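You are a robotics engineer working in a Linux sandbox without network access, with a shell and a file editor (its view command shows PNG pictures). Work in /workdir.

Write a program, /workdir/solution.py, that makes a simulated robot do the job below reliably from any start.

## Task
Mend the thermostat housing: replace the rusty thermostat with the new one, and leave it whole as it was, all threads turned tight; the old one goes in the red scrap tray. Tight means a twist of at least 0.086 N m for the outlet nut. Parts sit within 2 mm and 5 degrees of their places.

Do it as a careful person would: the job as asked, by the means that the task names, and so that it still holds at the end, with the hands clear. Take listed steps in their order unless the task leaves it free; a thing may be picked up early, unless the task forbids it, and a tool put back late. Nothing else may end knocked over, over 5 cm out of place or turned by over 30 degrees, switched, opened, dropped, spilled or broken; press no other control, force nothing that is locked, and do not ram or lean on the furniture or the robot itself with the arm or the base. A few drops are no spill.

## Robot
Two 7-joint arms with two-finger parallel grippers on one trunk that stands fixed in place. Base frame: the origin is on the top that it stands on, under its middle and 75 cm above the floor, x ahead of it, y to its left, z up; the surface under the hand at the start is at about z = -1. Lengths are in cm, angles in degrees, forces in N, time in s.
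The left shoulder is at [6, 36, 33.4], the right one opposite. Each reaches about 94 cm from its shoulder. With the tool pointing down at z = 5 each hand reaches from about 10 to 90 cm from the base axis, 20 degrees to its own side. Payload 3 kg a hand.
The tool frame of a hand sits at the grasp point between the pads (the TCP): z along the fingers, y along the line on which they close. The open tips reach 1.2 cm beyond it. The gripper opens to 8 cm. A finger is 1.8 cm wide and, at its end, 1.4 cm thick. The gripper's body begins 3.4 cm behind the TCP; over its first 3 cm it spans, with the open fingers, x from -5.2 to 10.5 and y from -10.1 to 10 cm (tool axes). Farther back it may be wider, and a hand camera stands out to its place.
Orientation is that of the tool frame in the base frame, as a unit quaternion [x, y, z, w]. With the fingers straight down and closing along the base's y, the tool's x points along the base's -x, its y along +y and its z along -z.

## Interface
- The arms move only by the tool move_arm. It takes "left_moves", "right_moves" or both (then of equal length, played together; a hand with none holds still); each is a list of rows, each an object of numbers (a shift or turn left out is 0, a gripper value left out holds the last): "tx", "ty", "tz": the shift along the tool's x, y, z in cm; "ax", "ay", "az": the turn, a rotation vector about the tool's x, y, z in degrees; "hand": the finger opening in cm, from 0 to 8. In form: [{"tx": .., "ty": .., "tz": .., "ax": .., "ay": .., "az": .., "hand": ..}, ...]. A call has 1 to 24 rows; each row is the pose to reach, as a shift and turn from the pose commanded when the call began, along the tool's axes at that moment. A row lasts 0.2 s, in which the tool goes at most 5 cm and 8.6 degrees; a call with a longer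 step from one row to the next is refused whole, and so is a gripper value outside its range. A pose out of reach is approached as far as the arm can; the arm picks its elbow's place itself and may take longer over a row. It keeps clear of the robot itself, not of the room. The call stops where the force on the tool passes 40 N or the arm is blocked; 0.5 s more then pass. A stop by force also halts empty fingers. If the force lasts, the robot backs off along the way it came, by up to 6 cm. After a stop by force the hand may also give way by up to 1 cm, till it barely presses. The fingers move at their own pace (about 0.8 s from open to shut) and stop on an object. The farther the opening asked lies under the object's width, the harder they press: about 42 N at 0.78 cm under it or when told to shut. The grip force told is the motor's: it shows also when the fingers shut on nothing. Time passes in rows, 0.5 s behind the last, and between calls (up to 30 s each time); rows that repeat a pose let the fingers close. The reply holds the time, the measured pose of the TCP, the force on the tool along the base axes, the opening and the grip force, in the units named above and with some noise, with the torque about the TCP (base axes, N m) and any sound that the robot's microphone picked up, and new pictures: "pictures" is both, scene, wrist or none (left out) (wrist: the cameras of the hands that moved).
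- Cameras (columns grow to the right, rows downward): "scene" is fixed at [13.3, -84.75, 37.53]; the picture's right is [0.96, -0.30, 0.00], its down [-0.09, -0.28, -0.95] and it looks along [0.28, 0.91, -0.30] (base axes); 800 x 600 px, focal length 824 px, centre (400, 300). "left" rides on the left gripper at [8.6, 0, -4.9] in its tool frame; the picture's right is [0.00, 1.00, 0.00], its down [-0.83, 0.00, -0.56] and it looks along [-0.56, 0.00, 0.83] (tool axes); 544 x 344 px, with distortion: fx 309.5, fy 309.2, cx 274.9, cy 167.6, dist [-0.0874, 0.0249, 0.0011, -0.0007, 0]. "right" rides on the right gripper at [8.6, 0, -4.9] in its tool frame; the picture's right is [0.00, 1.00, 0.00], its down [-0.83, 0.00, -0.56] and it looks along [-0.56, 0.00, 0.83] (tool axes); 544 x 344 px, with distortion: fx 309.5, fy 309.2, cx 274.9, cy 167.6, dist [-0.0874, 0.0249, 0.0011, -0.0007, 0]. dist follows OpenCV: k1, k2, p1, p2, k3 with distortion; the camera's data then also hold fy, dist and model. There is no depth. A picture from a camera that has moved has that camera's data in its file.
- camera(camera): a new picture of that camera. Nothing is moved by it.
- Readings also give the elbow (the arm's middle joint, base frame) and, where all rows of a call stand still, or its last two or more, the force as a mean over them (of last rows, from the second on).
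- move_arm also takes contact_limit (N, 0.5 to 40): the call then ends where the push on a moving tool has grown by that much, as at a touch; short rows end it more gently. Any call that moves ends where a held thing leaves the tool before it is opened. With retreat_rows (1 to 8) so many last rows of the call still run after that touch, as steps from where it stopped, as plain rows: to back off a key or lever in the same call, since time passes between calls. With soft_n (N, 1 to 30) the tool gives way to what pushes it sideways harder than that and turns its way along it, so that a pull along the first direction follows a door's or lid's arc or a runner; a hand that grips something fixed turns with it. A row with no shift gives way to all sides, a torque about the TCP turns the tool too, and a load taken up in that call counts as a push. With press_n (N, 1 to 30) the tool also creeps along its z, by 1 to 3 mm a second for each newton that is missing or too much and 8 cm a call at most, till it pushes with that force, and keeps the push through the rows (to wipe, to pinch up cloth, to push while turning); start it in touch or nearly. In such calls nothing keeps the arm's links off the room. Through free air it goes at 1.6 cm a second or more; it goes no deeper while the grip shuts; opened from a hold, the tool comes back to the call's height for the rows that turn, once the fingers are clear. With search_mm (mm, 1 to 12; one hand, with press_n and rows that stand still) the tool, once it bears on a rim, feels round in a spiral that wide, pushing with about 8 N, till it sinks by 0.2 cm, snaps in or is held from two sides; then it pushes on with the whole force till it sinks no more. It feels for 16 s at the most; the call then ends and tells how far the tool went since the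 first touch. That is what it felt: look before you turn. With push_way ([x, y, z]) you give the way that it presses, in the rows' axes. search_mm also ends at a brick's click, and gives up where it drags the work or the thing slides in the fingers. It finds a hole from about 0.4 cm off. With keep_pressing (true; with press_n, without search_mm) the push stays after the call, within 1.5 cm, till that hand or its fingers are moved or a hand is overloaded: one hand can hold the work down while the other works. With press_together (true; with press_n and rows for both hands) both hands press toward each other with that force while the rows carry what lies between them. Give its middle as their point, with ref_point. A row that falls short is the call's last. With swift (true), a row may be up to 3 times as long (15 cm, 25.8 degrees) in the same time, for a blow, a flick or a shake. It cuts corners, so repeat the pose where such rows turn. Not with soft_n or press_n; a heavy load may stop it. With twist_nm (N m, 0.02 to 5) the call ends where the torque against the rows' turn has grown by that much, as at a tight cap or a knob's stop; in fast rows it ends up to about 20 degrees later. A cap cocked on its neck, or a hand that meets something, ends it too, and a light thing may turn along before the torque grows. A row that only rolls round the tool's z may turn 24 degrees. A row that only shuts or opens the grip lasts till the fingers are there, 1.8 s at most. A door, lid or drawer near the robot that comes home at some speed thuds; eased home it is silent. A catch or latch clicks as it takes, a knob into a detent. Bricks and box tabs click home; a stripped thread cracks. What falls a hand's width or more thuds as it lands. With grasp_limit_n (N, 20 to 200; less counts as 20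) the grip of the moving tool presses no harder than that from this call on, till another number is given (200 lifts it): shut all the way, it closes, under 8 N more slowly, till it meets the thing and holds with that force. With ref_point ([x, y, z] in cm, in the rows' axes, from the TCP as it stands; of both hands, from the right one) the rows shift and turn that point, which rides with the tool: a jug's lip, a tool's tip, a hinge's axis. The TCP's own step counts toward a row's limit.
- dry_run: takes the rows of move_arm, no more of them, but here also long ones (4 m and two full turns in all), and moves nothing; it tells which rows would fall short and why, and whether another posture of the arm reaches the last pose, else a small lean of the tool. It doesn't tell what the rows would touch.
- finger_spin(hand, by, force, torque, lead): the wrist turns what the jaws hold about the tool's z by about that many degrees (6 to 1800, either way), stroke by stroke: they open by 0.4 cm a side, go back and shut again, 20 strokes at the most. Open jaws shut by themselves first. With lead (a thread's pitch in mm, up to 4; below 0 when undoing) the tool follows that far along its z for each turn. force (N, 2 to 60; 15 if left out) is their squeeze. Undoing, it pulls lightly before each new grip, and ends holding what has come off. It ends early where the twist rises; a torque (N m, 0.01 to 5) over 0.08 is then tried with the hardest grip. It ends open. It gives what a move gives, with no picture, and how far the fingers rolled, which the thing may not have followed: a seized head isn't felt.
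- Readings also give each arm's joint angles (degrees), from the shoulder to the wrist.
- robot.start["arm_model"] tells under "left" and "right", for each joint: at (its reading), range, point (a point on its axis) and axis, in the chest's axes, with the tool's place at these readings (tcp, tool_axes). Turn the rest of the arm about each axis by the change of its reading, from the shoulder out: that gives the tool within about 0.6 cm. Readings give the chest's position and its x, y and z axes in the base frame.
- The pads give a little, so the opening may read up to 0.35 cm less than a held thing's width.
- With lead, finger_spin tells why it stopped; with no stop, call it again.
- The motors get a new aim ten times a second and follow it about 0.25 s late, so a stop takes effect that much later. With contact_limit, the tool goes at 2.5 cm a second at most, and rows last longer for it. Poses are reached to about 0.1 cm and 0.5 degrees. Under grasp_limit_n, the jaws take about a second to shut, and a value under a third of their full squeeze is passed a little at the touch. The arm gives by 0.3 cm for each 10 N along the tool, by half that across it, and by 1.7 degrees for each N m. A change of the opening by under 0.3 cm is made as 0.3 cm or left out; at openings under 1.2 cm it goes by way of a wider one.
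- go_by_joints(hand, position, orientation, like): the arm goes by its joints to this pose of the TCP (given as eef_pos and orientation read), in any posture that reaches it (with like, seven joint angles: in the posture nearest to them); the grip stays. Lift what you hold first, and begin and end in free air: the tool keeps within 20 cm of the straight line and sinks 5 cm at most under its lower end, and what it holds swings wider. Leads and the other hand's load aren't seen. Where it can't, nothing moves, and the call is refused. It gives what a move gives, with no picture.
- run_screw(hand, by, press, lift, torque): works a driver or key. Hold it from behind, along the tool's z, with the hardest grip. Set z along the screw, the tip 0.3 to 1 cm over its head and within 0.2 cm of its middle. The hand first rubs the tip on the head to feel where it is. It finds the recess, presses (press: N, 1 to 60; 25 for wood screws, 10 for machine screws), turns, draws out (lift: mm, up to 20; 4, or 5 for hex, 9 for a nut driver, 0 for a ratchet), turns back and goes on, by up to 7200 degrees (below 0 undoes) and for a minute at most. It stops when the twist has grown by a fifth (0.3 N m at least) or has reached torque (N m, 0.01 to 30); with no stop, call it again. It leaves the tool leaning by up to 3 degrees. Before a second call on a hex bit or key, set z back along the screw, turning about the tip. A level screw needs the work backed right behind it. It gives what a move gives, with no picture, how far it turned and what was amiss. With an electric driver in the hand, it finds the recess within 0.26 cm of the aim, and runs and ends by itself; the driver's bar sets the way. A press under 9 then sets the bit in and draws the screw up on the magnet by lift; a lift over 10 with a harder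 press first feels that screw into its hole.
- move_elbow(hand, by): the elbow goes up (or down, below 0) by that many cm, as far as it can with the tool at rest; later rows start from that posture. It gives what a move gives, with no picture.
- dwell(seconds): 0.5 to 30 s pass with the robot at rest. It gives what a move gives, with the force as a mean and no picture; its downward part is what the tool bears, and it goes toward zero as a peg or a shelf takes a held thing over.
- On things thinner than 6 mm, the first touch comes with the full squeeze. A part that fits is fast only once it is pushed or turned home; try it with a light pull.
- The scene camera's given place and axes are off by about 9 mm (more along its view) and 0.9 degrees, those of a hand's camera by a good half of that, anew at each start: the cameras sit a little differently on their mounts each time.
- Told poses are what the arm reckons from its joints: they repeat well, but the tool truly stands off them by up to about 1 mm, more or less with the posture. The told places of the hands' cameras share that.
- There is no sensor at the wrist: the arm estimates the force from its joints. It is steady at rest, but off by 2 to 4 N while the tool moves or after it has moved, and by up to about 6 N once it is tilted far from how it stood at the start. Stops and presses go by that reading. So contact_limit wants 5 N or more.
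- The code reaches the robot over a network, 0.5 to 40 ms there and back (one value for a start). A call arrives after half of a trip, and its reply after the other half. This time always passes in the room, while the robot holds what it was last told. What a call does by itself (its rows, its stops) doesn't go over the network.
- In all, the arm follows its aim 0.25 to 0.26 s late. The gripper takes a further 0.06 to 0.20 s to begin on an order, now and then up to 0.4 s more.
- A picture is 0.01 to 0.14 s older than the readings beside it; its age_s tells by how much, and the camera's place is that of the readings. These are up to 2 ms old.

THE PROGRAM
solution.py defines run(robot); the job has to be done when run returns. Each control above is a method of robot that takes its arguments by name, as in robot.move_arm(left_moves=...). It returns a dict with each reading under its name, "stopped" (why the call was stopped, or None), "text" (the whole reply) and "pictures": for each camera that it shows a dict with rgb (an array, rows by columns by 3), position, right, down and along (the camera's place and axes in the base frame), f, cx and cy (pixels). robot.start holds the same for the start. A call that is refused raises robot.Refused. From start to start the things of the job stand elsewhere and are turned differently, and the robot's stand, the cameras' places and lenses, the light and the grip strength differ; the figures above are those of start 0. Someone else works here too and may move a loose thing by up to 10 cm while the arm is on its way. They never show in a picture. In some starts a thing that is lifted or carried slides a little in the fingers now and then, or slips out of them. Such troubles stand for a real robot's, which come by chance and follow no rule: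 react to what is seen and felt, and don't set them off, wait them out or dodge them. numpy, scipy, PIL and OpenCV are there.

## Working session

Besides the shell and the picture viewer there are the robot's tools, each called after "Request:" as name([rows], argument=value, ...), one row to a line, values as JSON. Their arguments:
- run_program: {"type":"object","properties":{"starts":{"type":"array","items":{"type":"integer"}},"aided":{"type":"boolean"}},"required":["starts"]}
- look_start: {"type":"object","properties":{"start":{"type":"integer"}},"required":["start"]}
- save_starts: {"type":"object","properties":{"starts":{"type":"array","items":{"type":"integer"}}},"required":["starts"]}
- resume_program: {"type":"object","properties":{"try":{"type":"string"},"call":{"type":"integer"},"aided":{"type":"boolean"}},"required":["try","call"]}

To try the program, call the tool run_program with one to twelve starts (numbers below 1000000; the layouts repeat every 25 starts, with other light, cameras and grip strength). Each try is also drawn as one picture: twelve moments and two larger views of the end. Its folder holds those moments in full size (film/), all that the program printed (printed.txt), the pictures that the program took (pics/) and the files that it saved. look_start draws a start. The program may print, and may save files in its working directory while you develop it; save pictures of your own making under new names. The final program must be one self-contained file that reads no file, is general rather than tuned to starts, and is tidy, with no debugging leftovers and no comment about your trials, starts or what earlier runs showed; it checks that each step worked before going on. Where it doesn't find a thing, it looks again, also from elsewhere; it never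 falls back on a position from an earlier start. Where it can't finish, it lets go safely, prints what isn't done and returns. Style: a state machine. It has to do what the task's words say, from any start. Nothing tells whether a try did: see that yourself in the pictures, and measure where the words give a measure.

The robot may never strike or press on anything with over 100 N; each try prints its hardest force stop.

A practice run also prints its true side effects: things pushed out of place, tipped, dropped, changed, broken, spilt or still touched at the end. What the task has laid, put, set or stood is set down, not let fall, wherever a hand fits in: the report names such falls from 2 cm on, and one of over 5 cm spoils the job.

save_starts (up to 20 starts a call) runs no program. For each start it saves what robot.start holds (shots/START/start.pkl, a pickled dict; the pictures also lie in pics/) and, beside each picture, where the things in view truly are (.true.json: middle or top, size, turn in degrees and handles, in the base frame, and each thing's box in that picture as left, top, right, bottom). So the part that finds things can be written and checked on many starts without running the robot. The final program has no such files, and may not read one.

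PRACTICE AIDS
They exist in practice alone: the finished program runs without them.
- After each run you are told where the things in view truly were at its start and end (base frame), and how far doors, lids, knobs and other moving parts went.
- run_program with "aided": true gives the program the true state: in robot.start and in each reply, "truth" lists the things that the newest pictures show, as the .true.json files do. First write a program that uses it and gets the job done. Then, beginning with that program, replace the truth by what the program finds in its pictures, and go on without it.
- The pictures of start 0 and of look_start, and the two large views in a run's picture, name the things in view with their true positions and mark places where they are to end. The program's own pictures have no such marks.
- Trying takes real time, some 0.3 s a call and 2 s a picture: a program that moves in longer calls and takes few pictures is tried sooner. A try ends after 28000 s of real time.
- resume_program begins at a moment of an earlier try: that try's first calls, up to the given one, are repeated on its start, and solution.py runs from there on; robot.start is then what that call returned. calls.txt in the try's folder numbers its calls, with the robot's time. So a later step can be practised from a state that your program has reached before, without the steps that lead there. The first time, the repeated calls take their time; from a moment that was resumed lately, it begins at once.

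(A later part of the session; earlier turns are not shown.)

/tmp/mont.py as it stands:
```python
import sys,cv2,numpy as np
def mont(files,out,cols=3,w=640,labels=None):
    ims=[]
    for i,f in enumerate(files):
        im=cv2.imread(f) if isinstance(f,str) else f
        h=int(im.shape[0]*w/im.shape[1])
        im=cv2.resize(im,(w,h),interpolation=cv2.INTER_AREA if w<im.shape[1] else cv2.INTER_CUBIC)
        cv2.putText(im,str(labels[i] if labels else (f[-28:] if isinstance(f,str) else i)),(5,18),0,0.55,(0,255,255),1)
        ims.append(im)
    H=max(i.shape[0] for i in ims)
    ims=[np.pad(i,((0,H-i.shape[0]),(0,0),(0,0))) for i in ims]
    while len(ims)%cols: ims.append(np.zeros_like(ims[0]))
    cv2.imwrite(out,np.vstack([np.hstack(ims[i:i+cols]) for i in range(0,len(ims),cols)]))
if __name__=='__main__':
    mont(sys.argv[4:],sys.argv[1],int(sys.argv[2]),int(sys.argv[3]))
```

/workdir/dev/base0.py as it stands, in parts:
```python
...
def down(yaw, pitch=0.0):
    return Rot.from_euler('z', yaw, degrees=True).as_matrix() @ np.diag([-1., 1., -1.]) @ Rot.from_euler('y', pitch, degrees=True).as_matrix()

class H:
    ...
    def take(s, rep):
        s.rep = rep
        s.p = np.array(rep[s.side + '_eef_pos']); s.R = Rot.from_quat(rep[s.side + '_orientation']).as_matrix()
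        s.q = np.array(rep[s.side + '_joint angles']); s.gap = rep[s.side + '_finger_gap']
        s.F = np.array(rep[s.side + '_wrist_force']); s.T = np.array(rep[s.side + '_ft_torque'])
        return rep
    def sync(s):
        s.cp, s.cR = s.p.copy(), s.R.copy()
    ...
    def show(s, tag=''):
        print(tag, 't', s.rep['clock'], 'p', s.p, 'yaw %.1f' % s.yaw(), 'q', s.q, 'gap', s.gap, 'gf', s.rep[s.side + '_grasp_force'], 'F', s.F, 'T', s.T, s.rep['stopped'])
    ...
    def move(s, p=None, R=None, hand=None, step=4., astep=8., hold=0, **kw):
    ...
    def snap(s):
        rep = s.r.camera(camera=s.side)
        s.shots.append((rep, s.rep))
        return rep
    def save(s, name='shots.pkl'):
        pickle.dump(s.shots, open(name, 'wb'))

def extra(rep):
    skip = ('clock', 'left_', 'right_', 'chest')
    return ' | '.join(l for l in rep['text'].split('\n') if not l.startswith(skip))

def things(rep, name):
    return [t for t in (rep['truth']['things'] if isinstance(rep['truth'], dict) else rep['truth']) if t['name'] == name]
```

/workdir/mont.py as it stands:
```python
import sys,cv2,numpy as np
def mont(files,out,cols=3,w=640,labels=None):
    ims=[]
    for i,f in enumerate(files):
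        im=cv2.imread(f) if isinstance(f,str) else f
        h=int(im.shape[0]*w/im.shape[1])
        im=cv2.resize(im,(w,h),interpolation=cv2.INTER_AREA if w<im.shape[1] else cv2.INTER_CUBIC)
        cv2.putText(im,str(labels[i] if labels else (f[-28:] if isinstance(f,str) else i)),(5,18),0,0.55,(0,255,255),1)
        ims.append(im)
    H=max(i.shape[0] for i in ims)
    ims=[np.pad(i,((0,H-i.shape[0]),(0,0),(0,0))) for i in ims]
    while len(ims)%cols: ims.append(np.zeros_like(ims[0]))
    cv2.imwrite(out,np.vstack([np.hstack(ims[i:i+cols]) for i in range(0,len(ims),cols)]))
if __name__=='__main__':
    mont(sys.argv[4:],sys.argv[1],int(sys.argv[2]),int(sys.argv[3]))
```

Request:
run_program(starts=[0], aided=true)

```text
start 0: the program ran to its end; ended at 29 s after 30 calls; force stops 0; side effects: none; picture: runs/005_start0/film.png
truly, at the start (base frame, cm): thermostat housing middle [20.7, -6.7, 3.2], turned -86.0 degrees; new thermostat middle [22.6, -26.7, 1.1], turned 70.0 degrees; water outlet middle [22.5, -6.2, 7.2], turned -86.0 degrees; outlet nut middle [26.3, -5.9, 6.8], turned -86.0 degrees; outlet nut middle [18.5, -2.1, 6.8], turned -86.0 degrees; outlet nut middle [19.1, -10.7, 6.8], turned -86.0 degrees; scrap top [17.3, 9.8, -0.6], turned -78.0 degrees; leaflet middle [49.9, -9.6, 12.3], turned -67.0 degrees
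truly, at the end (base frame, cm): thermostat housing middle [20.7, -6.7, 3.2], turned -86.0 degrees; new thermostat middle [22.6, -26.7, 1.1], turned 70.0 degrees; water outlet middle [22.5, -6.2, 7.2], turned -86.0 degrees; outlet nut middle [26.3, -5.9, 6.8], turned -86.0 degrees; outlet nut middle [18.5, -2.1, 6.8], turned -86.0 degrees; outlet nut middle [19.1, -10.7, 6.8], turned -86.0 degrees; scrap top [17.3, 9.8, -0.6], turned -78.0 degrees; red scrap tray middle [17.3, 9.8, 0.5], turned -78.0 degrees; leaflet middle [49.9, -9.6, 12.3], turned -67.0 degrees
, 12.3], 'size': [42.0, 19.3, 26.5], 'yaw': -67.0, 'tilt': 0, 'foot_top_z': [-1.0, 25.6]}, {'name': 'red scrap tray', 'centre': [17.3, 9.8, 0.5], 'size': [15.0, 11.0, 3.0], 'yaw': -78.0, 'tilt': 0, 'foot_top_z': [-1.0, 2.0]}]}
 t 5.0 p [19.74 -1.56 22.08] yaw -72.0 q [ 76.  -15.6  -6.4 154.   -2.5  41.3  -0.2] gap 8.0 gf 0.1 F [ 0.8 -0.9  1.8] T [0.05 0.17 0.  ] None
left joints allow a turn about the tool's z of: [250.0, -130.0]
 t 6.1 p [21.29 -6.27 13.04] yaw -72.0 q [ 75.9   5.5  -5.6 147.2   1.3  27.4  -2.8] gap 8.0 gf 0.1 F [ 0.8 -0.6  2.4] T [0.   0.28 0.05] None
left joints allow a turn about the tool's z of: [210.0, -120.0]
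 t 8.2 p [21.31 -6.28 13.02] yaw -131.9 q [ 69.6   5.5   0.4 147.1   0.1  27.5 -62. ] gap 8.0 gf 0.0 F [ 0.5 -1.3  1. ] T [0.06 0.11 0.02] None
left joints allow a turn about the tool's z of: [150.0, -180.0]
 t 10.3 p [21.31 -6.29 13.02] yaw 167.6 q [  63.6    5.6    6.3  147.1   -1.6   27.6 -121.1] gap 8.0 gf 0.1 F [-0.5 -0.2  2.9] T [-0.01  0.05  0.1 ] None
left joints allow a turn about the tool's z of: [90.0, -240.0]
 t 12.5 p [21.28 -6.29 13.03] yaw 108.0 q [  57.4    5.6   12.3  147.2   -2.8   27.2 -179.7] gap 8.0 gf 0.0 F [ 0.1 -0.5  1.7] T [-0.1  -0.01  0.07] None
left joints allow a turn about the tool's z of: [30.0, -300.0]
 t 16.0 p [23.34 -4.08 13.01] yaw -132.0 q [ 59.9   3.8   6.5 149.6  -1.   26.8 -64.6] gap 8.0 gf 0.2 F [-0.3 -1.2  1.9] T [ 0.15 -0.11  0.  ] None
left joints allow a turn about the tool's z of: [140.0, -180.0]
 t 19.7 p [21.28 -6.32 13.04] yaw -11.9 q [ 74.8   5.5  -4.5 147.2   1.1  27.4  57.4] gap 8.0 gf 0.0 F [ 1.3 -0.8  1.6] T [0.09 0.22 0.02] None
left joints allow a turn about the tool's z of: [270.0, -60.0]
 t 21.4 p [21.28 -6.32 13.03] yaw 30.0 q [ 76.7   5.5  -6.3 147.2   1.2  27.3  99.4] gap 8.0 gf 0.1 F [ 0.4 -1.1  1.3] T [ 0.07  0.17 -0.07] None
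left joints allow a turn about the tool's z of: [310.0, -20.0]
 t 25.5 p [21.3  -6.27 14.11] yaw -71.8 q [ 67.7   3.8   2.4 147.1   0.1  29.1  -1.8] gap 6.0 gf 0.0 F [-1.1 -0.8  1.8] T [ 0.05 -0.06 -0.03] None
 t 26.6 p [21.3  -6.26 14.1 ] yaw -71.8 q [ 67.7   3.8   2.4 147.1   0.1  29.1  -1.8] gap 4.0 gf 0.1 F [-1.1 -1.   1.5] T [ 0.05 -0.07 -0.04] None
 t 27.7 p [21.3  -6.26 14.1 ] yaw -71.8 q [ 67.7   3.8   2.4 147.1   0.1  29.1  -1.8] gap 2.0 gf 0.0 F [-0.8 -0.9  1.5] T [ 0.06 -0.08 -0.02] None
 t 28.6 p [21.3  -6.26 14.09] yaw -71.8 q [ 67.7   3.9   2.4 147.1   0.1  29.1  -1.8] gap 0.0 gf 32.6 F [-0.7 -1.2  1.6] T [ 0.08 -0.05 -0.04] None
```

```bash
cd /workdir; ls runs/005_start0 runs/005_start0/pics; cut -c1-1500 runs/005_start0/printed.txt | head -8; head -20 runs/005_start0/calls.txt | cut -c1-250; python3 mont.py view/a.png 3 640 $(ls runs/005_start0/pics/*left.png | tail -n +2)
```

```text
runs/005_start0:
calls.txt
film
film.png
pics
printed.txt
shots.pkl
solution.py

runs/005_start0/pics:
000_left.json
000_left.png
000_right.json
000_right.png
000_scene.json
000_scene.png
004_left.json
004_left.png
006_left.json
006_left.png
009_left.json
009_left.png
011_left.json
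011_left.png
013_left.json
013_left.png
016_left.json
016_left.png
018_left.json
018_left.png
021_left.json
021_left.png
023_left.json
023_left.png
027_left.json
027_left.png
029_left.json
029_left.png
031_left.json
031_left.png
033_left.json
033_left.png
034_scene.json
034_scene.png
/workdir/runs/005_start0 ['Refused', 'start']
[{'name': 'thermostat housing', 'centre': [20.7, -6.7, 3.2], 'size': [13.9, 13.7, 8.3], 'yaw': -86.0, 'tilt': 0, 'foot_top_z': [-1.0, 7.3]}, {'name': 'new thermostat', 'centre': [22.6, -26.7, 1.1], 'size': [5.4, 5.4, 4.1], 'yaw': 70.0, 'tilt': 0, 'foot_top_z': [-1.0, 3.2]}, {'name': 'water outlet', 'centre': [22.5, -6.2, 7.2], 'size': [10.6, 9.4, 6.0], 'yaw': -86.0, 'tilt': 0, 'foot_top_z': [4.2, 10.2]}, {'name': 'outlet nut', 'centre': [26.3, -5.9, 6.8], 'size': [1.7, 1.7, 1.1], 'yaw': -86.0, 'tilt': 0, 'foot_top_z': [6.2, 7.3]}, {'name': 'outlet nut', 'centre': [18.5, -2.1, 6.8], 'size': [1.7, 1.7, 1.1], 'yaw': -86.0, 'tilt': 0, 'foot_top_z': [6.2, 7.3]}, {'name': 'outlet nut', 'centre': [19.1, -10.7, 6.8], 'size': [1.7, 1.7, 1.1], 'yaw': -86.0, 'tilt': 0, 'foot_top_z': [6.2, 7.3]}, {'name': 'scrap', 'top': [17.3, 9.8, -0.6], 'size': [14.4, 10.4], 'yaw': -78.0}, {'name': 'leaflet', 'centre': [49.9, -9.6, 12.3], 'size': [42.0, 19.3, 26.5], 'yaw': -67.0, 'tilt': 0, 'foot_top_z': [-1.0, 25.6]}]
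{'stopped': None, 'text': 'every row is in reach', 'every row is in reach': '', 'truth': [{'name': 'thermostat housing', 'centre': [20.7, -6.7, 3.2], 'size': [13.9, 13.7, 8.3], 'yaw': -86.0, 'tilt': 0, 'foot_top_z': [-1.0, 7.3]}, {'name': 'new thermostat', 'centre': [22.6, -26.7, 1.1], 'size': [5.4, 5.4, 4.1], 'yaw': 70.0, 'tilt': 0, 'foot_top_z': [-1.0, 3.2]}, {'name': 'water outlet', 'centre': [22.5, -6.2, 7.2], 'size': [10.6, 9.4, 6.0], 'yaw': -86.0, 'tilt': 0, 'foot_top_z': [4.2, 10.2]}, {'name': 'outlet nut', 'centre': [26.3, -5.9, 6.8], 'size': [1.7, 1.7, 1.1], 'yaw': -86.0, 'tilt': 0, 'foot_top_z': [6.2, 7.3]}, {'name': 'outlet nut', 'centre': [18.5, -2.1, 6.8], 'size': [1.7, 1.7, 1.1], 'yaw': -86.0, 'tilt': 0, 'foot_top_z': [6.2, 7.3]}, {'name': 'outlet nut', 'centre': [19.1, -10.7, 6.8], 'size': [1.7, 1.7, 1.1], 'yaw': -86.0, 'tilt': 0, 'foot_top_z': [6.2, 7.3]}, {'name': 'scrap', 'top': [17.3, 9.8, -0.6], 'size': [14.4, 10.4], 'yaw': -78.0}, {'name': 'leaflet', 'centre': [49.9, -9.6, 12.3], 'size': [42.0, 19.3, 26.5], 'yaw': -67.0, 'tilt': 0, 'foot_top_z': [-1.0, 25.6]}], 'pictures': {}}
{'stopped': None, 'text': "left hand would fall short: row 3, 4 (row 3: the arm would meet the robot's body; short by 3.7 cm and 0.0 degrees; no clear posture reaches the last pose from here)", 'left hand would fall short': "row 3, 4 (row 3: the arm would meet the robot's body; short by 3.7 cm and 0.0 degrees; no clear posture reaches the last pose from here)", 'truth': [{'name': 'thermostat housing', 'centre': [20.7, -6.7, 3.2], 'size': [13.9, 13.7, 8.3], 'yaw': -86.0, 'tilt': 0, 'foot_top_z': [-1.0, 7.3]}, {'name': 'new thermostat', 'centre': [22.6, -26.7, 1.1], 'size': [5.4, 5.4, 4.1], 'yaw': 70.0, 'tilt': 0, 'foot_top_z': [-1.0, 3.2]}, {'name': 'water outlet', 'centre': [22.5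, -6.2, 7.2], 'size': [10.6, 9.4, 6.0], 'yaw': -86.0, 'tilt': 0, 'foot_top_z': [4.2, 10.2]}, {'name': 'outlet nut', 'centre': [26.3, -5.9, 6.8], 'size': [1.7, 1.7, 1.1], 'yaw': -86.0, 'tilt': 0, 'foot_top_z': [6.2, 7.3]}, {'name': 'outlet nut', 'centre': [18.5, -2.1, 6.8], 'size': [1.7, 1.7, 1.1], 'yaw': -86.0, 'tilt': 0, 'foot_top_z': [6.2, 7.3]}, {'name': 'outlet nut', 'centre': [19.1, -10.7, 6.8], 'size': [1.7, 1.7, 1.1], 'yaw': -86.0, 'tilt': 0, 'foot_top_z': [6.2, 7.3]}, {'name': 'scrap', 'top': [17.3, 9.8, -0.6], 'size': [14.4, 10.4], 'yaw': -78.0}, {'name': 'leaflet', 'centre': [49.9, -9.6, 12.3], 'size': [42.0, 19.3, 26.5], 'yaw': -67.0, 'tilt': 0, 'foot_top_z': [-1.0, 25.6]}], 'pictures': {}}
 t 3.1 p [21.4  -6.19 32.12] yaw -72.0 q [ 77.5 -16.4  -7.3 138.1  -2.3  58.   -0.2] gap 8.0 gf 0.0 F [ 0.1 -0.4  1.6] T [-0.03  0.18  0.05] None
{'stopped': None, 'text': "clock: 3.1\nleft_eef_pos: [21.4, -6.19, 32.12]\nleft_orientation: [0.588, 0.809, -0.002, 0.001]\nleft_wrist_force: [0.1, -0.4, 1.6]\nleft_ft_torque: [-0.03, 0.18, 0.05]\nleft_finger_gap: 8.0\nleft_grasp_force: 0.0\nleft_joint angles: [77.5, -16.4, -7.3, 138.1, -2.3, 58.0, -0.2]\nleft_elbow: [6.8, 37.29, 66.0]\nright_eef_pos: [50.36, -26.3, 27.69]\nright_orientation: [0.0, 1.0, 0.0, 0.0]\nright_wrist_force: [0.0, 0.2, 0.4]\nright_ft_torque: [-0.04, 0.0, -0.01]\nright_finger_gap: 8.0\nright_grasp_force: 0.1\nright_joint angles: [5.9, -12.1, 6.3, 140.8, 1.7, 51.2, 11.0]\nright_elbow: [7.3, -34.89, 66.01]\nleft joints allow a turn about the tool's z of: [250.0, -120.0]\nchest position: [-0.01, -0.01, 33.41]\nchest axes: [[1.0, 0.0, 0.0], [0.0, 1.0, 0.0], [0.0, 0.0, 1.0]]", 'clock': 3.1, 'left_eef_pos': [21.4, -6.19, 32.12], 'left_orientation': [0.588, 0.809, -0.002, 0.001], 'left_wrist_force': [0.1, -0.4, 1.6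], 'left_ft_torque': [-0.03, 0.18, 0.05], 'left_finger_gap': 8.0, 'left_grasp_force': 0.0, 'left_joint angles': [77.5, -16.4, -7.3, 138.1, -2.3, 58.0, -0.2], 'left_elbow': [6.8, 37.29, 66.0], 'right_eef_pos': [50.36, -26.3, 27.69], 'right_orientation': [0.0, 1.0, 0.0, 0.0], 'right_wrist_force': [0.0, 0.2, 0.4], 'right_ft_torque': [-0.04, 0.0, -0.01], 'right_finger_gap': 8.0, 'right_grasp_force': 0.1, 'right_joint angles': [5.9, -12.1, 6.3, 140.8, 1.7, 51.2, 11.0], 'right_elbow': [7.3, -34.89, 66.01], "left joints allow a turn about the tool's z of":
{'stopped': None, 'text': 'taken', 'taken': '', 'truth': [{'name': 'thermostat housing', 'centre': [20.7, -6.7, 3.2], 'size': [13.9, 13.7, 8.3], 'yaw': -86.0, 'tilt': 0, 'foot_top_z': [-1.0, 7.3]}, {'name': 'new thermostat', 'centre': [22.6, -26.7, 1.1], 'size': [5.4, 5.4, 4.1], 'yaw': 70.0, 'tilt': 0, 'foot_top_z': [-1.0, 3.2]}, {'name': 'water outlet', 'centre': [22.5, -6.2, 7.2], 'size': [10.6, 9.4, 6.0], 'yaw': -86.0, 'tilt': 0, 'foot_top_z': [4.2, 10.2]}, {'name': 'outlet nut', 'centre': [26.3, -5.9, 6.8], 'size': [1.7, 1.7, 1.1], 'yaw': -86.0, 'tilt': 0, 'foot_top_z': [6.2, 7.3]}, {'name': 'outlet nut', 'centre': [18.5, -2.1, 6.8], 'size': [1.7, 1.7, 1.1], 'yaw': -86.0, 'tilt': 0, 'foot_top_z': [6.2, 7.3]}, {'name': 'outlet nut', 'centre': [19.1, -10.7, 6.8], 'size': [1.7, 1.7, 1.1], 'yaw': -86.0, 'tilt': 0, 'foot_top_z': [6.2, 7.3]}, {'name': 'rusty thermostat', 'centre': [21.3, -6.2, 3.3], 'size': [5.4, 5.4, 4.1], 'yaw': -86.0, 'tilt': 0, 'foot_top_z': [1.2, 5.4]}, {'name': 'scrap', 'top': [17.3, 9.8, -0.6], 'size': [14.4, 10.4], 'yaw': -78.0}, {'name': 'leaflet', 'centre': [49.9, -9.6, 12.3], 'size': [42.0, 19.3, 26.5], 'yaw': -67.0, 'tilt': 0, 'foot_top_z': [-1.0, 25.6]}, {'name': 'red scrap tray', 'centre': [17.3,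 9.8, 0.5], 'size': [15.0, 11.0, 3.0], 'yaw': -78.0, 'tilt': 0, 'foot_top_z': [-1.0, 2.0]}]}
 t 5.0 p [19.74 -1.56 22.08] yaw -72.0 q [ 76.  -15.6  -6.4 154.   -2.5  41.3  -0.2] gap 8.0 gf 0.1 F [ 0.8 -0.9  1.8] T [0.05 0.17 0.  ] None
1 0.0 s dry_run
2 0.0 s dry_run
3 3.1 s move_arm
4 3.1 s camera
5 5.0 s move_arm
6 5.0 s camera
7 6.1 s move_arm
8 6.1 s camera
9 8.2 s move_arm
10 8.2 s camera
11 10.3 s move_arm
12 10.4 s camera
13 12.5 s move_arm
14 12.5 s camera
15 16.0 s move_arm
16 16.0 s camera
17 19.7 s move_arm
18 19.7 s camera
19 21.4 s move_arm
20 21.4 s camera
```

View /workdir/view/a.png

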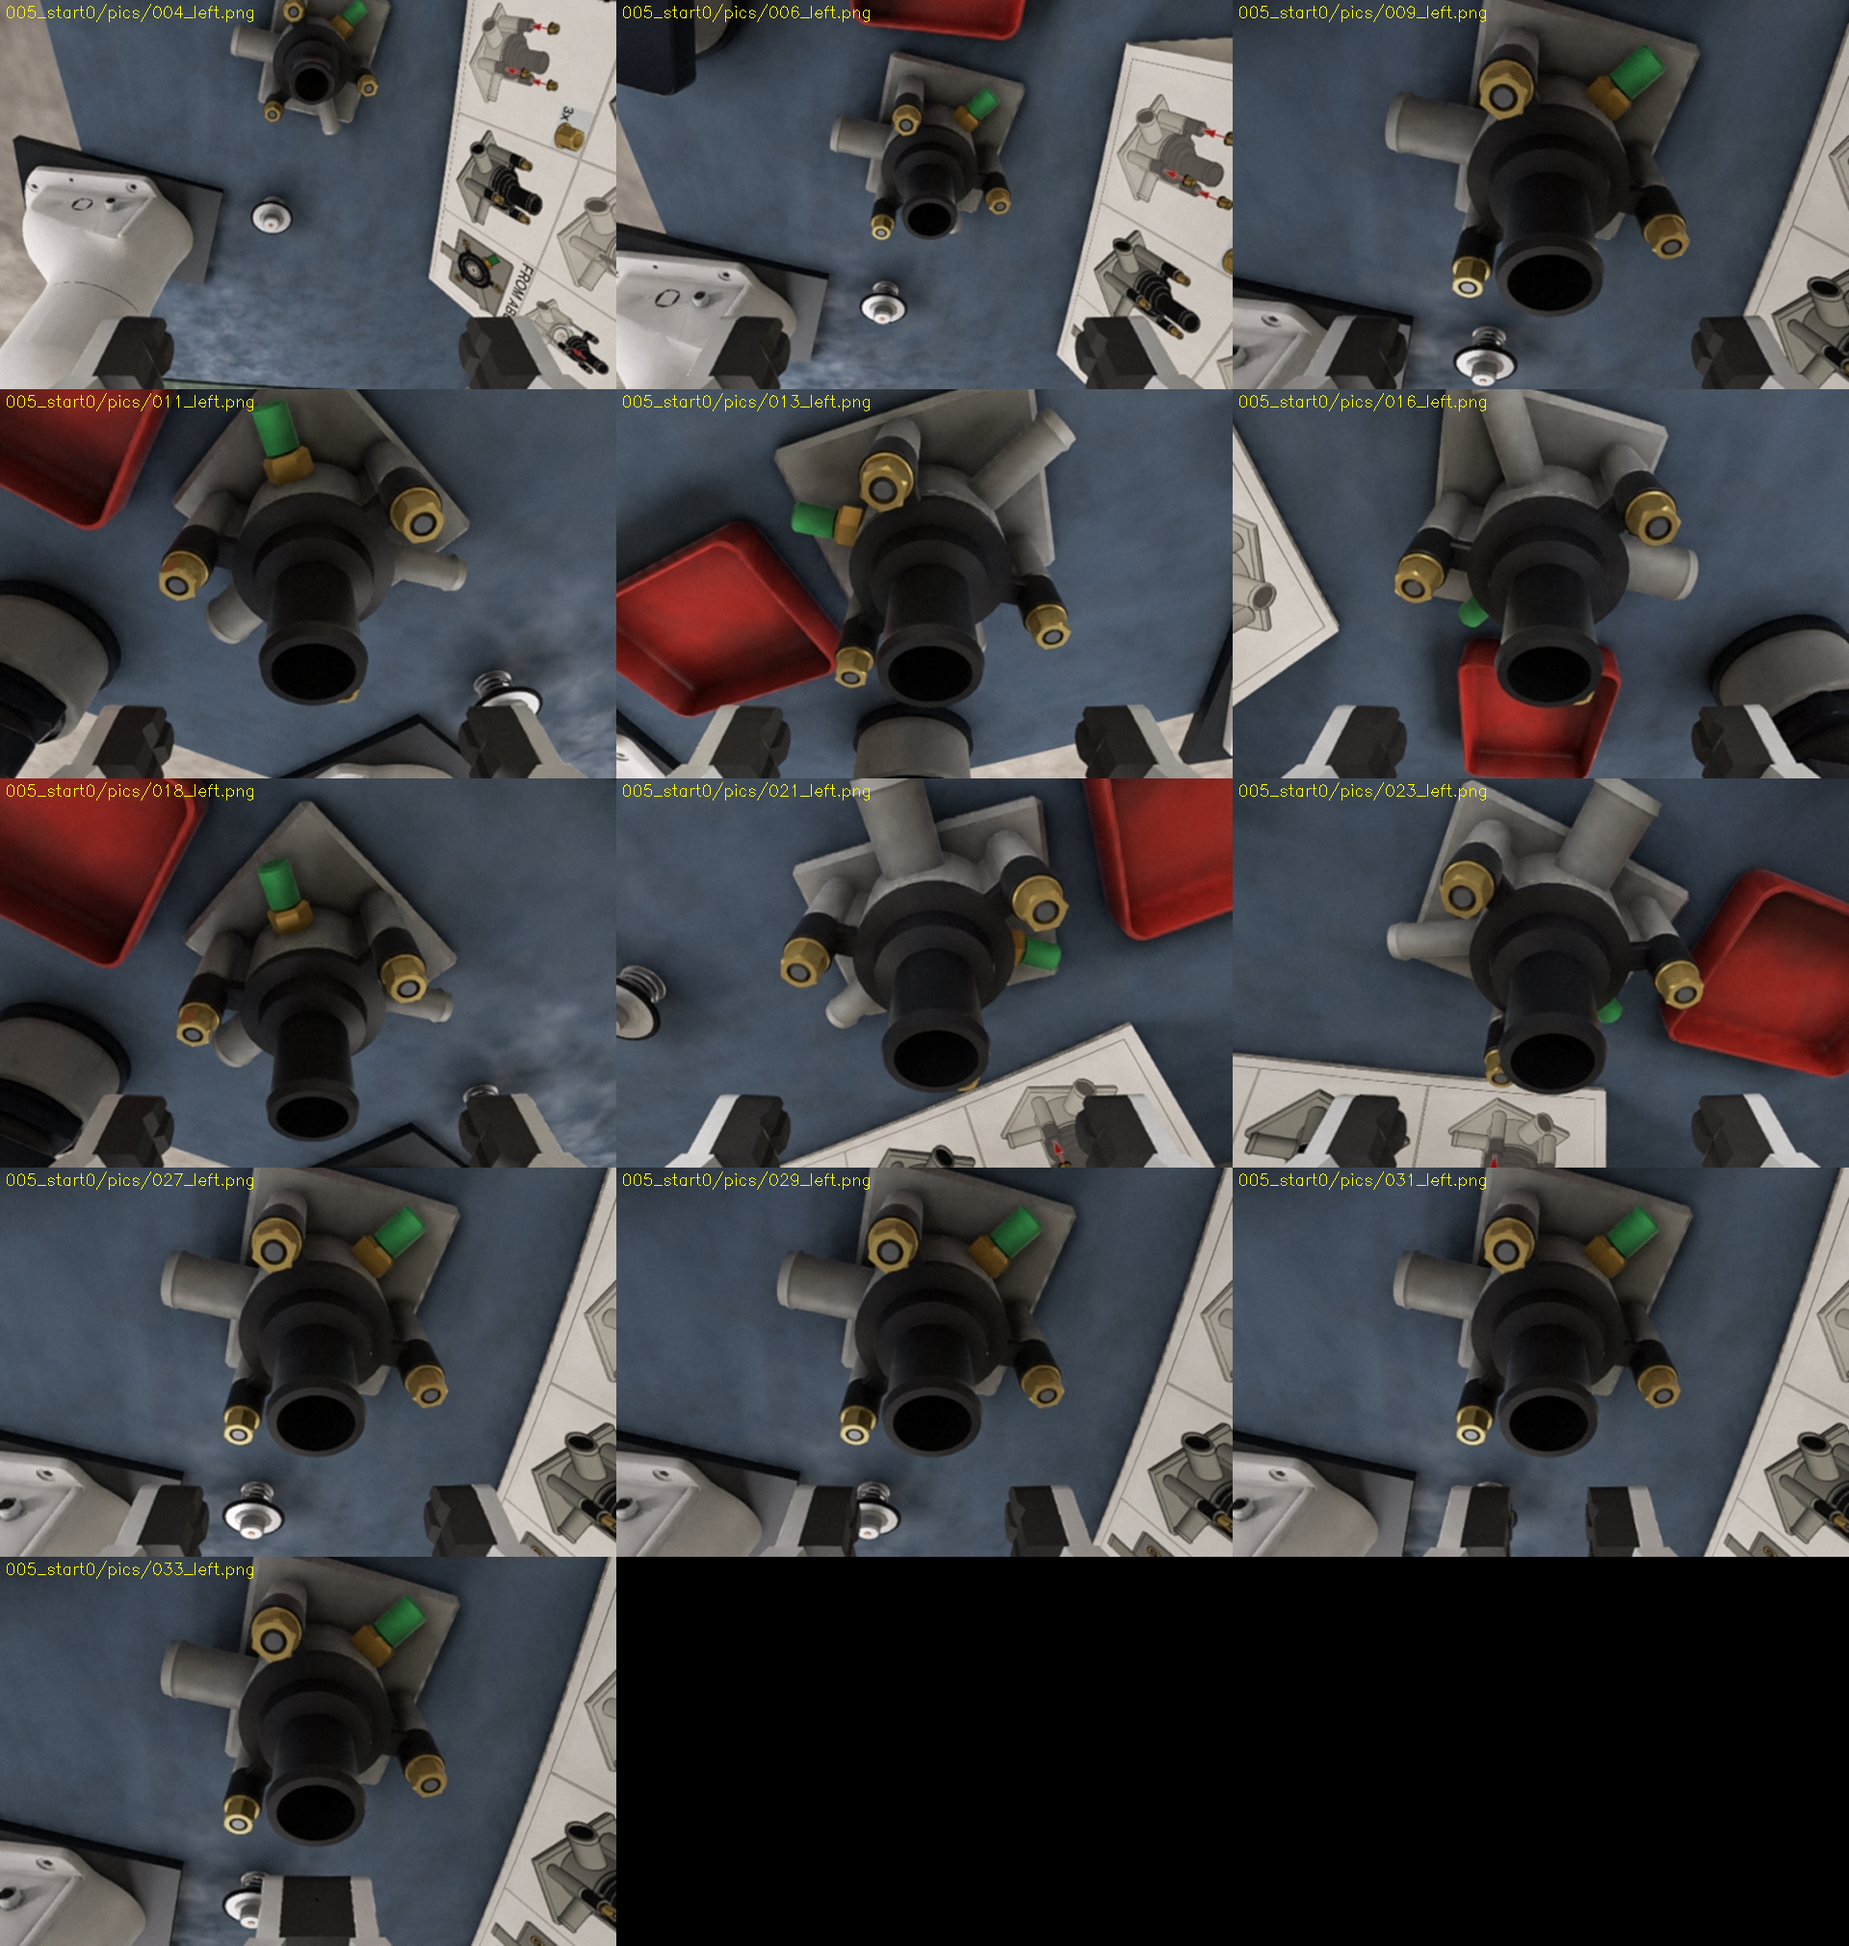

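```bash
cd /workdir && cat >> dev/base0.py <<'E'

def tell(robot, names=('outlet nut', 'thermostat housing'), cam='left'):
    rep = robot.camera(camera=cam)
    print('   truth', [(t['name'][:9], t['centre'], t['yaw'], t['tilt']) for t in rep['truth'] if t['name'] in names])
    return rep
E
cat > dev/e2.py <<'E'
def run(robot):
    h = H(robot, 'left')
    nuts = np.array([t['centre'] for t in things(robot.start, 'outlet nut')])
    c = nuts.mean(0)
    n = nuts[1]
    h.move([c[0], c[1], 32], down(-86))
    h.move([n[0], n[1], 11], down(-86), hand=2.4); h.show(); h.snap()
    h.move([n[0], n[1], 7.7], step=1, contact_limit=8); h.show(); h.snap()
    h.move(hand=0, grasp_limit_n=20); h.show(); h.snap()
    h.move(hand=2.2); h.show()
    for k in range(8):
        rep = h.take(robot.finger_spin(hand='left', by=-360, force=20, lead=-1.25)); h.sync(); h.show(); print(extra(rep))
        tell(robot)
        if h.gap < 1.6: break
    robot.camera(camera='scene')
    h.save()
E
cat dev/base0.py dev/e2.py > solution.py
```

```text
(no output)
```

Request:
run_program(starts=[0], aided=true)

```text
start 0: the program ran to its end; ended at 34 s after 11 calls; force stops 0; side effects: none; picture: runs/006_start0/film.png
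truly, at the start (base frame, cm): thermostat housing middle [20.7, -6.7, 3.2], turned -86.0 degrees; new thermostat middle [22.6, -26.7, 1.1], turned 70.0 degrees; water outlet middle [22.5, -6.2, 7.2], turned -86.0 degrees; outlet nut middle [26.3, -5.9, 6.8], turned -86.0 degrees; outlet nut middle [18.5, -2.1, 6.8], turned -86.0 degrees; outlet nut middle [19.1, -10.7, 6.8], turned -86.0 degrees; scrap top [17.3, 9.8, -0.6], turned -78.0 degrees; leaflet middle [49.9, -9.6, 12.3], turned -67.0 degrees
truly, at the end (base frame, cm): thermostat housing middle [16.9, -4.9, 3.2], turned -93.0 degrees; new thermostat middle [22.6, -26.7, 1.1], turned 70.0 degrees; water outlet middle [18.8, -4.6, 7.2], turned -93.0 degrees; outlet nut middle [22.5, -4.8, 6.8], turned -93.0 degrees; outlet nut middle [15.3, 0.0, 6.9], turned 147.0 degrees; outlet nut middle [14.8, -8.7, 6.8], turned -93.0 degrees; red scrap tray middle [17.2, 10.5, 0.5], turned -80.0 degrees; leaflet middle [49.9, -9.6, 12.3], turned -67.0 degrees
 t 4.6 p [18.48 -2.   10.97] yaw -86.1 q [ 78.7   2.8  -6.7 156.1   0.7  21.3 -14.7] gap 2.44 gf 0.1 F [-0.4  0.7  1.9] T [-0.03 -0.01  0.14] None
 t 6.5 p [18.49 -2.13  7.7 ] yaw -86.2 q [ 82.3   9.4  -9.3 155.3   5.4  15.7 -18.1] gap 2.44 gf 0.1 F [ 0.2 -0.5  0.8] T [0.02 0.13 0.11] None
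 t 8.7 p [18.5  -2.13  7.69] yaw -86.2 q [ 82.3   9.5  -9.2 155.2   5.4  15.7 -18.2] gap 1.44 gf 19.2 F [ 0.2 -0.2  0.8] T [0.   0.11 0.1 ] None
 t 10.1 p [18.5  -2.13  7.68] yaw -86.2 q [ 82.3   9.5  -9.2 155.2   5.4  15.7 -18.2] gap 2.24 gf 0.0 F [ 0.2 -0.1  0.8] T [0.01 0.12 0.1 ] None
 t 34.0 p [18.43 -2.09  7.48] yaw -116.0 q [ 72.6   9.6  -0.6 155.5   0.6  14.7 -44.5] gap 0.0 gf 0.0 F [ 0.7 -2.1  2.1] T [0.15 0.22 0.11] the grip shut on nothing
fingers rolled: -150.0 | strokes: 2 | stopped: the grip shut on nothing
   truth [('thermosta', [16.9, -4.9, 3.2], -93.0, 0), ('outlet nu', [22.5, -4.8, 6.8], -93.0, 0), ('outlet nu', [15.3, 0.0, 6.9], 147.0, 0), ('outlet nu', [14.8, -8.7, 6.8], -93.0, 0)]
```

View /workdir/runs/006_start0/film.png

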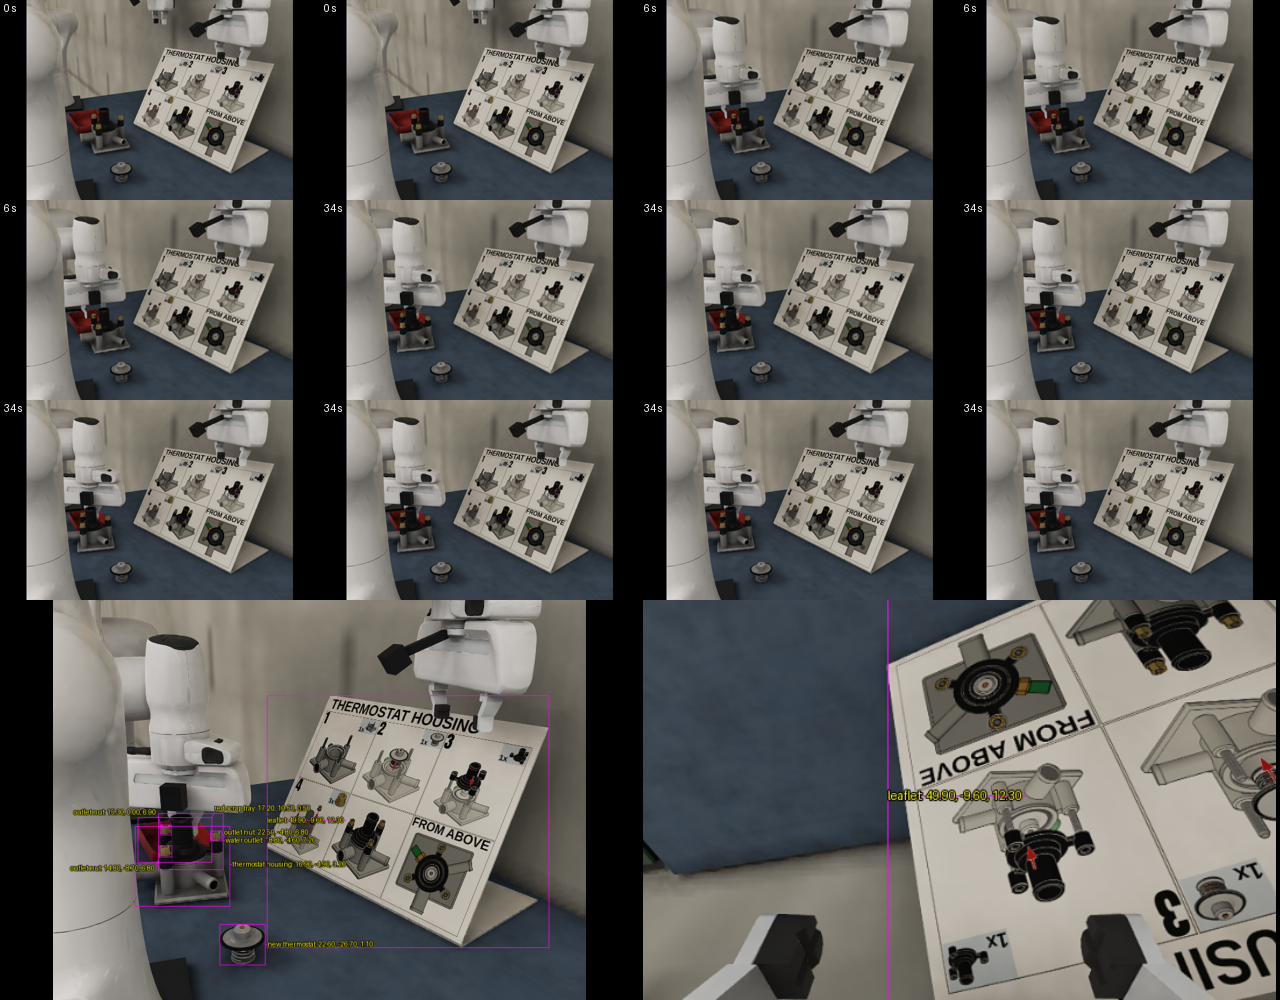

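```bash
cd /workdir; python3 mont.py view/a.png 2 800 $(ls runs/006_start0/pics/*left.png | tail -n +2)
```

```text
(no output)
```

View /workdir/view/a.png

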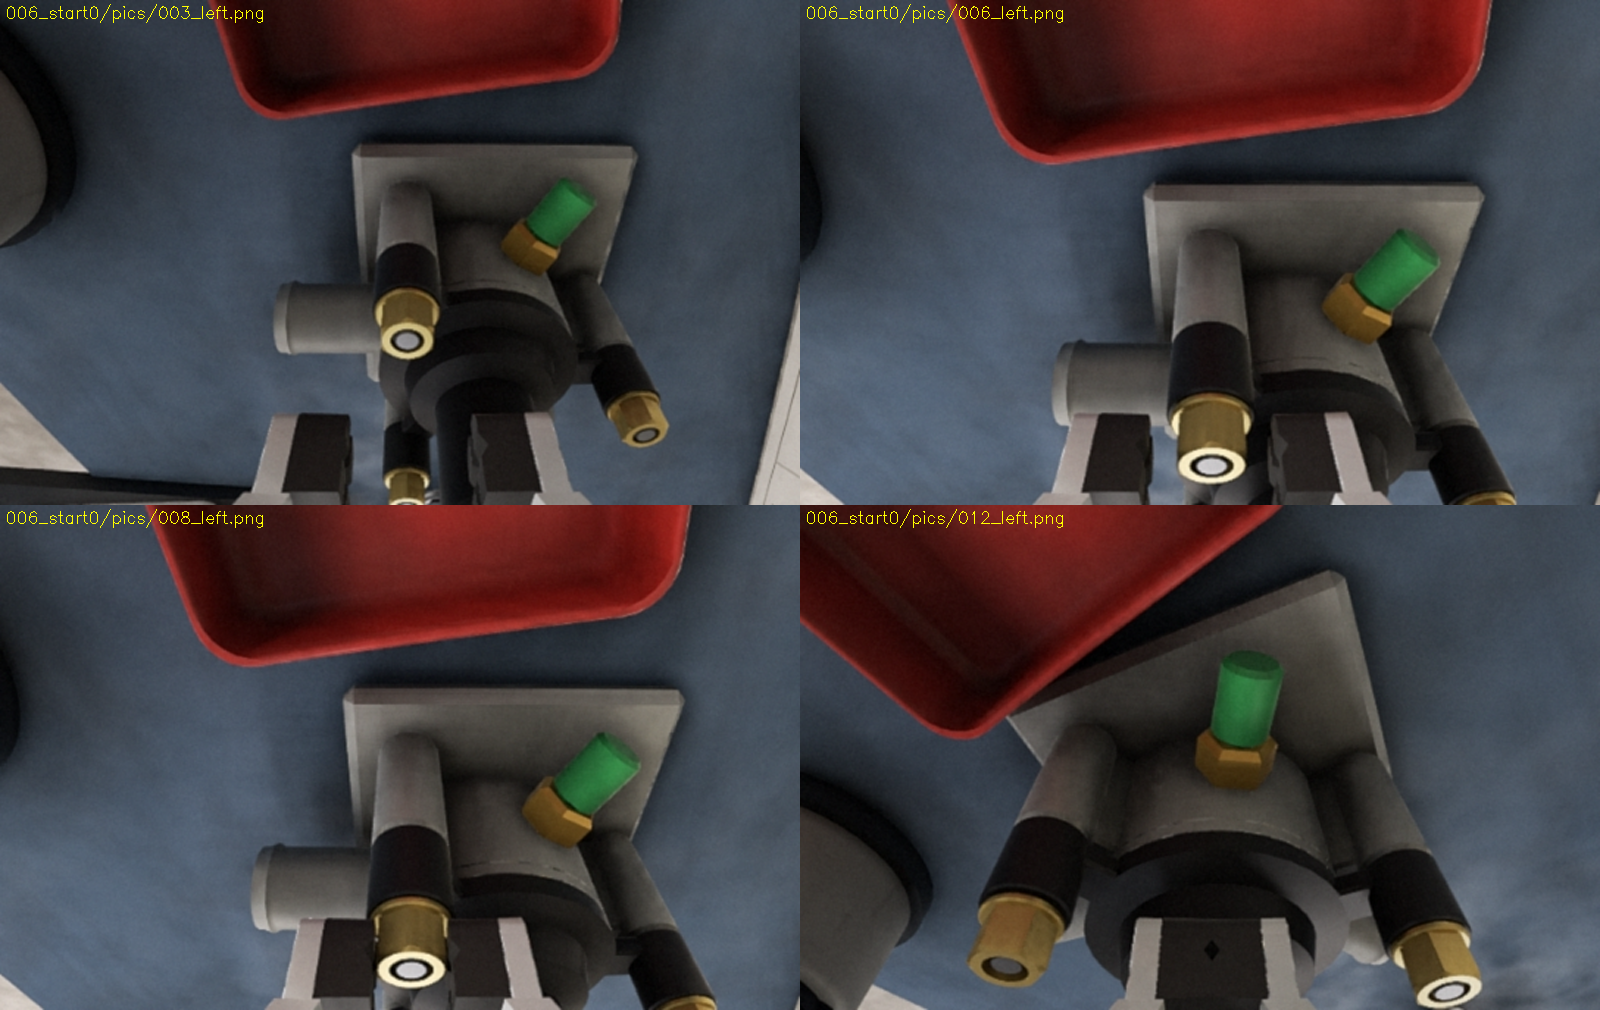

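```bash
cd /workdir && cat > dev/e3.py <<'E'
def run(robot):
    h = H(robot, 'left')
    nuts = np.array([t['centre'] for t in things(robot.start, 'outlet nut')])
    c = nuts.mean(0)
    n = nuts[1]
    h.move([c[0], c[1], 32], down(-86))
    h.move([n[0], n[1], 11], down(-86), hand=2.2); h.show()
    h.move([n[0], n[1], 7.7], step=1, contact_limit=8); h.show()
    lead = 0.125 / 6
    for k in range(24):
        t0 = time.time()
        h.move(hand=0, grasp_limit_n=20); g0 = h.gap; T0 = h.T
        h.move(h.cp + [0, 0, lead], down(-26), astep=8); h.show('turned'); 
        print('     ', k, g0, T0, [(t['name'][:9], t['centre'], t['yaw'], t['tilt']) for t in h.rep['truth'] if t['name'] in ('outlet nut', 'thermostat housing')][:3:2], round(time.time() - t0, 1))
        if k % 4 == 0: tell(robot)
        h.move(hand=2.0)
        h.move(R=down(-86), astep=20.1)
    tell(robot)
    h.save()
E
cat dev/base0.py dev/e3.py > solution.py
```

```text
(no output)
```

Request:
run_program(starts=[0], aided=true)

```text
start 0: the program ran to its end; ended at 154 s after 106 calls; force stops 0; side effects: none; picture: runs/007_start0/film.png
truly, at the start (base frame, cm): thermostat housing middle [20.7, -6.7, 3.2], turned -86.0 degrees; new thermostat middle [22.6, -26.7, 1.1], turned 70.0 degrees; water outlet middle [22.5, -6.2, 7.2], turned -86.0 degrees; outlet nut middle [26.3, -5.9, 6.8], turned -86.0 degrees; outlet nut middle [18.5, -2.1, 6.8], turned -86.0 degrees; outlet nut middle [19.1, -10.7, 6.8], turned -86.0 degrees; scrap top [17.3, 9.8, -0.6], turned -78.0 degrees; leaflet middle [49.9, -9.6, 12.3], turned -67.0 degrees
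truly, at the end (base frame, cm): thermostat housing middle [20.8, -6.7, 3.2], turned -85.0 degrees; new thermostat middle [22.6, -26.7, 1.1], turned 70.0 degrees; water outlet middle [22.6, -6.2, 7.2], turned -85.0 degrees; outlet nut middle [26.4, -5.8, 6.8], turned -85.0 degrees; outlet nut middle [18.6, -2.1, 7.3], turned -116.0 degrees; outlet nut middle [19.2, -10.8, 6.8], turned -85.0 degrees; scrap top [17.3, 9.8, -0.6], turned -78.0 degrees; red scrap tray middle [17.3, 9.8, 0.5], turned -78.0 degrees; leaflet middle [49.9, -9.6, 12.3], turned -67.0 degrees
mosta', [20.7, -6.7, 3.2], -85.0, 0), ('outlet nu', [26.3, -5.9, 6.8], -85.0, 0), ('outlet nu', [18.5, -2.1, 7.1], -176.0, 0), ('outlet nu', [19.2, -10.8, 6.8], -85.0, 0)]
turned t 115.4 p [18.54 -2.11  8.11] yaw -25.9 q [ 90.4   8.9 -16.6 155.3   9.2  16.5  39.3] gap 1.26 gf 20.9 F [ 0.4 -1.1  1.5] T [0.05 0.2  0.03] None
      17 1.26 [0.05 0.13 0.04] [('thermosta', [20.8, -6.7, 3.2], -86.0, 0), ('outlet nu', [18.5, -2.1, 7.2], -116.0, 0)] 7.9
turned t 122.0 p [18.52 -2.09  8.14] yaw -25.9 q [ 90.3   8.9 -16.5 155.3   8.9  16.6  39.5] gap 1.26 gf 20.8 F [-0.7  1.4  1.1] T [-0.06 -0.12 -0.02] None
      18 1.26 [-0.07  0.03  0.  ] [('thermosta', [20.7, -6.7, 3.2], -85.0, 0), ('outlet nu', [18.5, -2.1, 7.2], -56.0, 0)] 8.0
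turned t 128.6 p [18.55 -2.1   8.16] yaw -26.1 q [ 90.3   8.8 -16.5 155.3   8.8  16.6  39.4] gap 1.26 gf 21.1 F [ 0.5 -0.1  2.1] T [0.03 0.18 0.07] None
      19 1.26 [0.1  0.23 0.06] [('thermosta', [20.8, -6.7, 3.2], -86.0, 0), ('outlet nu', [18.6, -2.1, 7.2], 4.0, 0)] 7.3
turned t 134.4 p [18.57 -2.12  8.17] yaw -25.8 q [ 90.3   8.8 -16.6 155.3   8.7  16.7  39.7] gap 1.26 gf 18.4 F [1.6 0.4 2.1] T [-0.03  0.25  0.16] None
      20 1.26 [-0.09  0.3   0.12] [('thermosta', [20.8, -6.7, 3.2], -85.0, 0), ('outlet nu', [18.5, -2.1, 7.2], 64.0, 0)] 7.0
   truth [('thermosta', [20.8, -6.7, 3.2], -85.0, 0), ('outlet nu', [26.4, -5.8, 6.8], -85.0, 0), ('outlet nu', [18.5, -2.1, 7.2], 64.0, 0), ('outlet nu', [19.2, -10.8, 6.8], -85.0, 0)]
turned t 139.7 p [18.57 -2.1   8.2 ] yaw -26.0 q [ 90.5   8.7 -16.8 155.5   8.5  16.2  39.8] gap 1.26 gf 20.0 F [0.9 0.2 2.1] T [0.01 0.19 0.04] None
      21 1.26 [-0.05  0.1   0.01] [('thermosta', [20.8, -6.7, 3.2], -85.0, 0), ('outlet nu', [18.5, -2.1, 7.2], 124.0, 0)] 6.7
turned t 146.1 p [18.52 -2.08  8.22] yaw -25.8 q [ 90.6   8.7 -16.8 155.5   8.4  16.3  40.1] gap 1.26 gf 19.8 F [0.2 0.7 1. ] T [-0.04  0.1   0.13] None
      22 1.26 [-0.07  0.09  0.08] [('thermosta', [20.8, -6.7, 3.2], -85.0, 0), ('outlet nu', [18.5, -2.1, 7.3], -176.0, 0)] 7.8
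turned t 152.3 p [18.53 -2.08  8.24] yaw -25.9 q [ 90.5   8.6 -16.8 155.5   8.4  16.4  40. ] gap 1.26 gf 18.7 F [ 0.4 -0.3  1.5] T [0.08 0.09 0.07] None
      23 1.26 [-0.03 -0.07  0.04] [('thermosta', [20.8, -6.7, 3.2], -85.0, 0), ('outlet nu', [18.6, -2.1, 7.3], -116.0, 0)] 6.6
   truth [('thermosta', [20.8, -6.7, 3.2], -85.0, 0), ('outlet nu', [26.4, -5.8, 6.8], -85.0, 0), ('outlet nu', [18.6, -2.1, 7.3], -116.0, 0), ('outlet nu', [19.2, -10.8, 6.8], -85.0, 0)]
```

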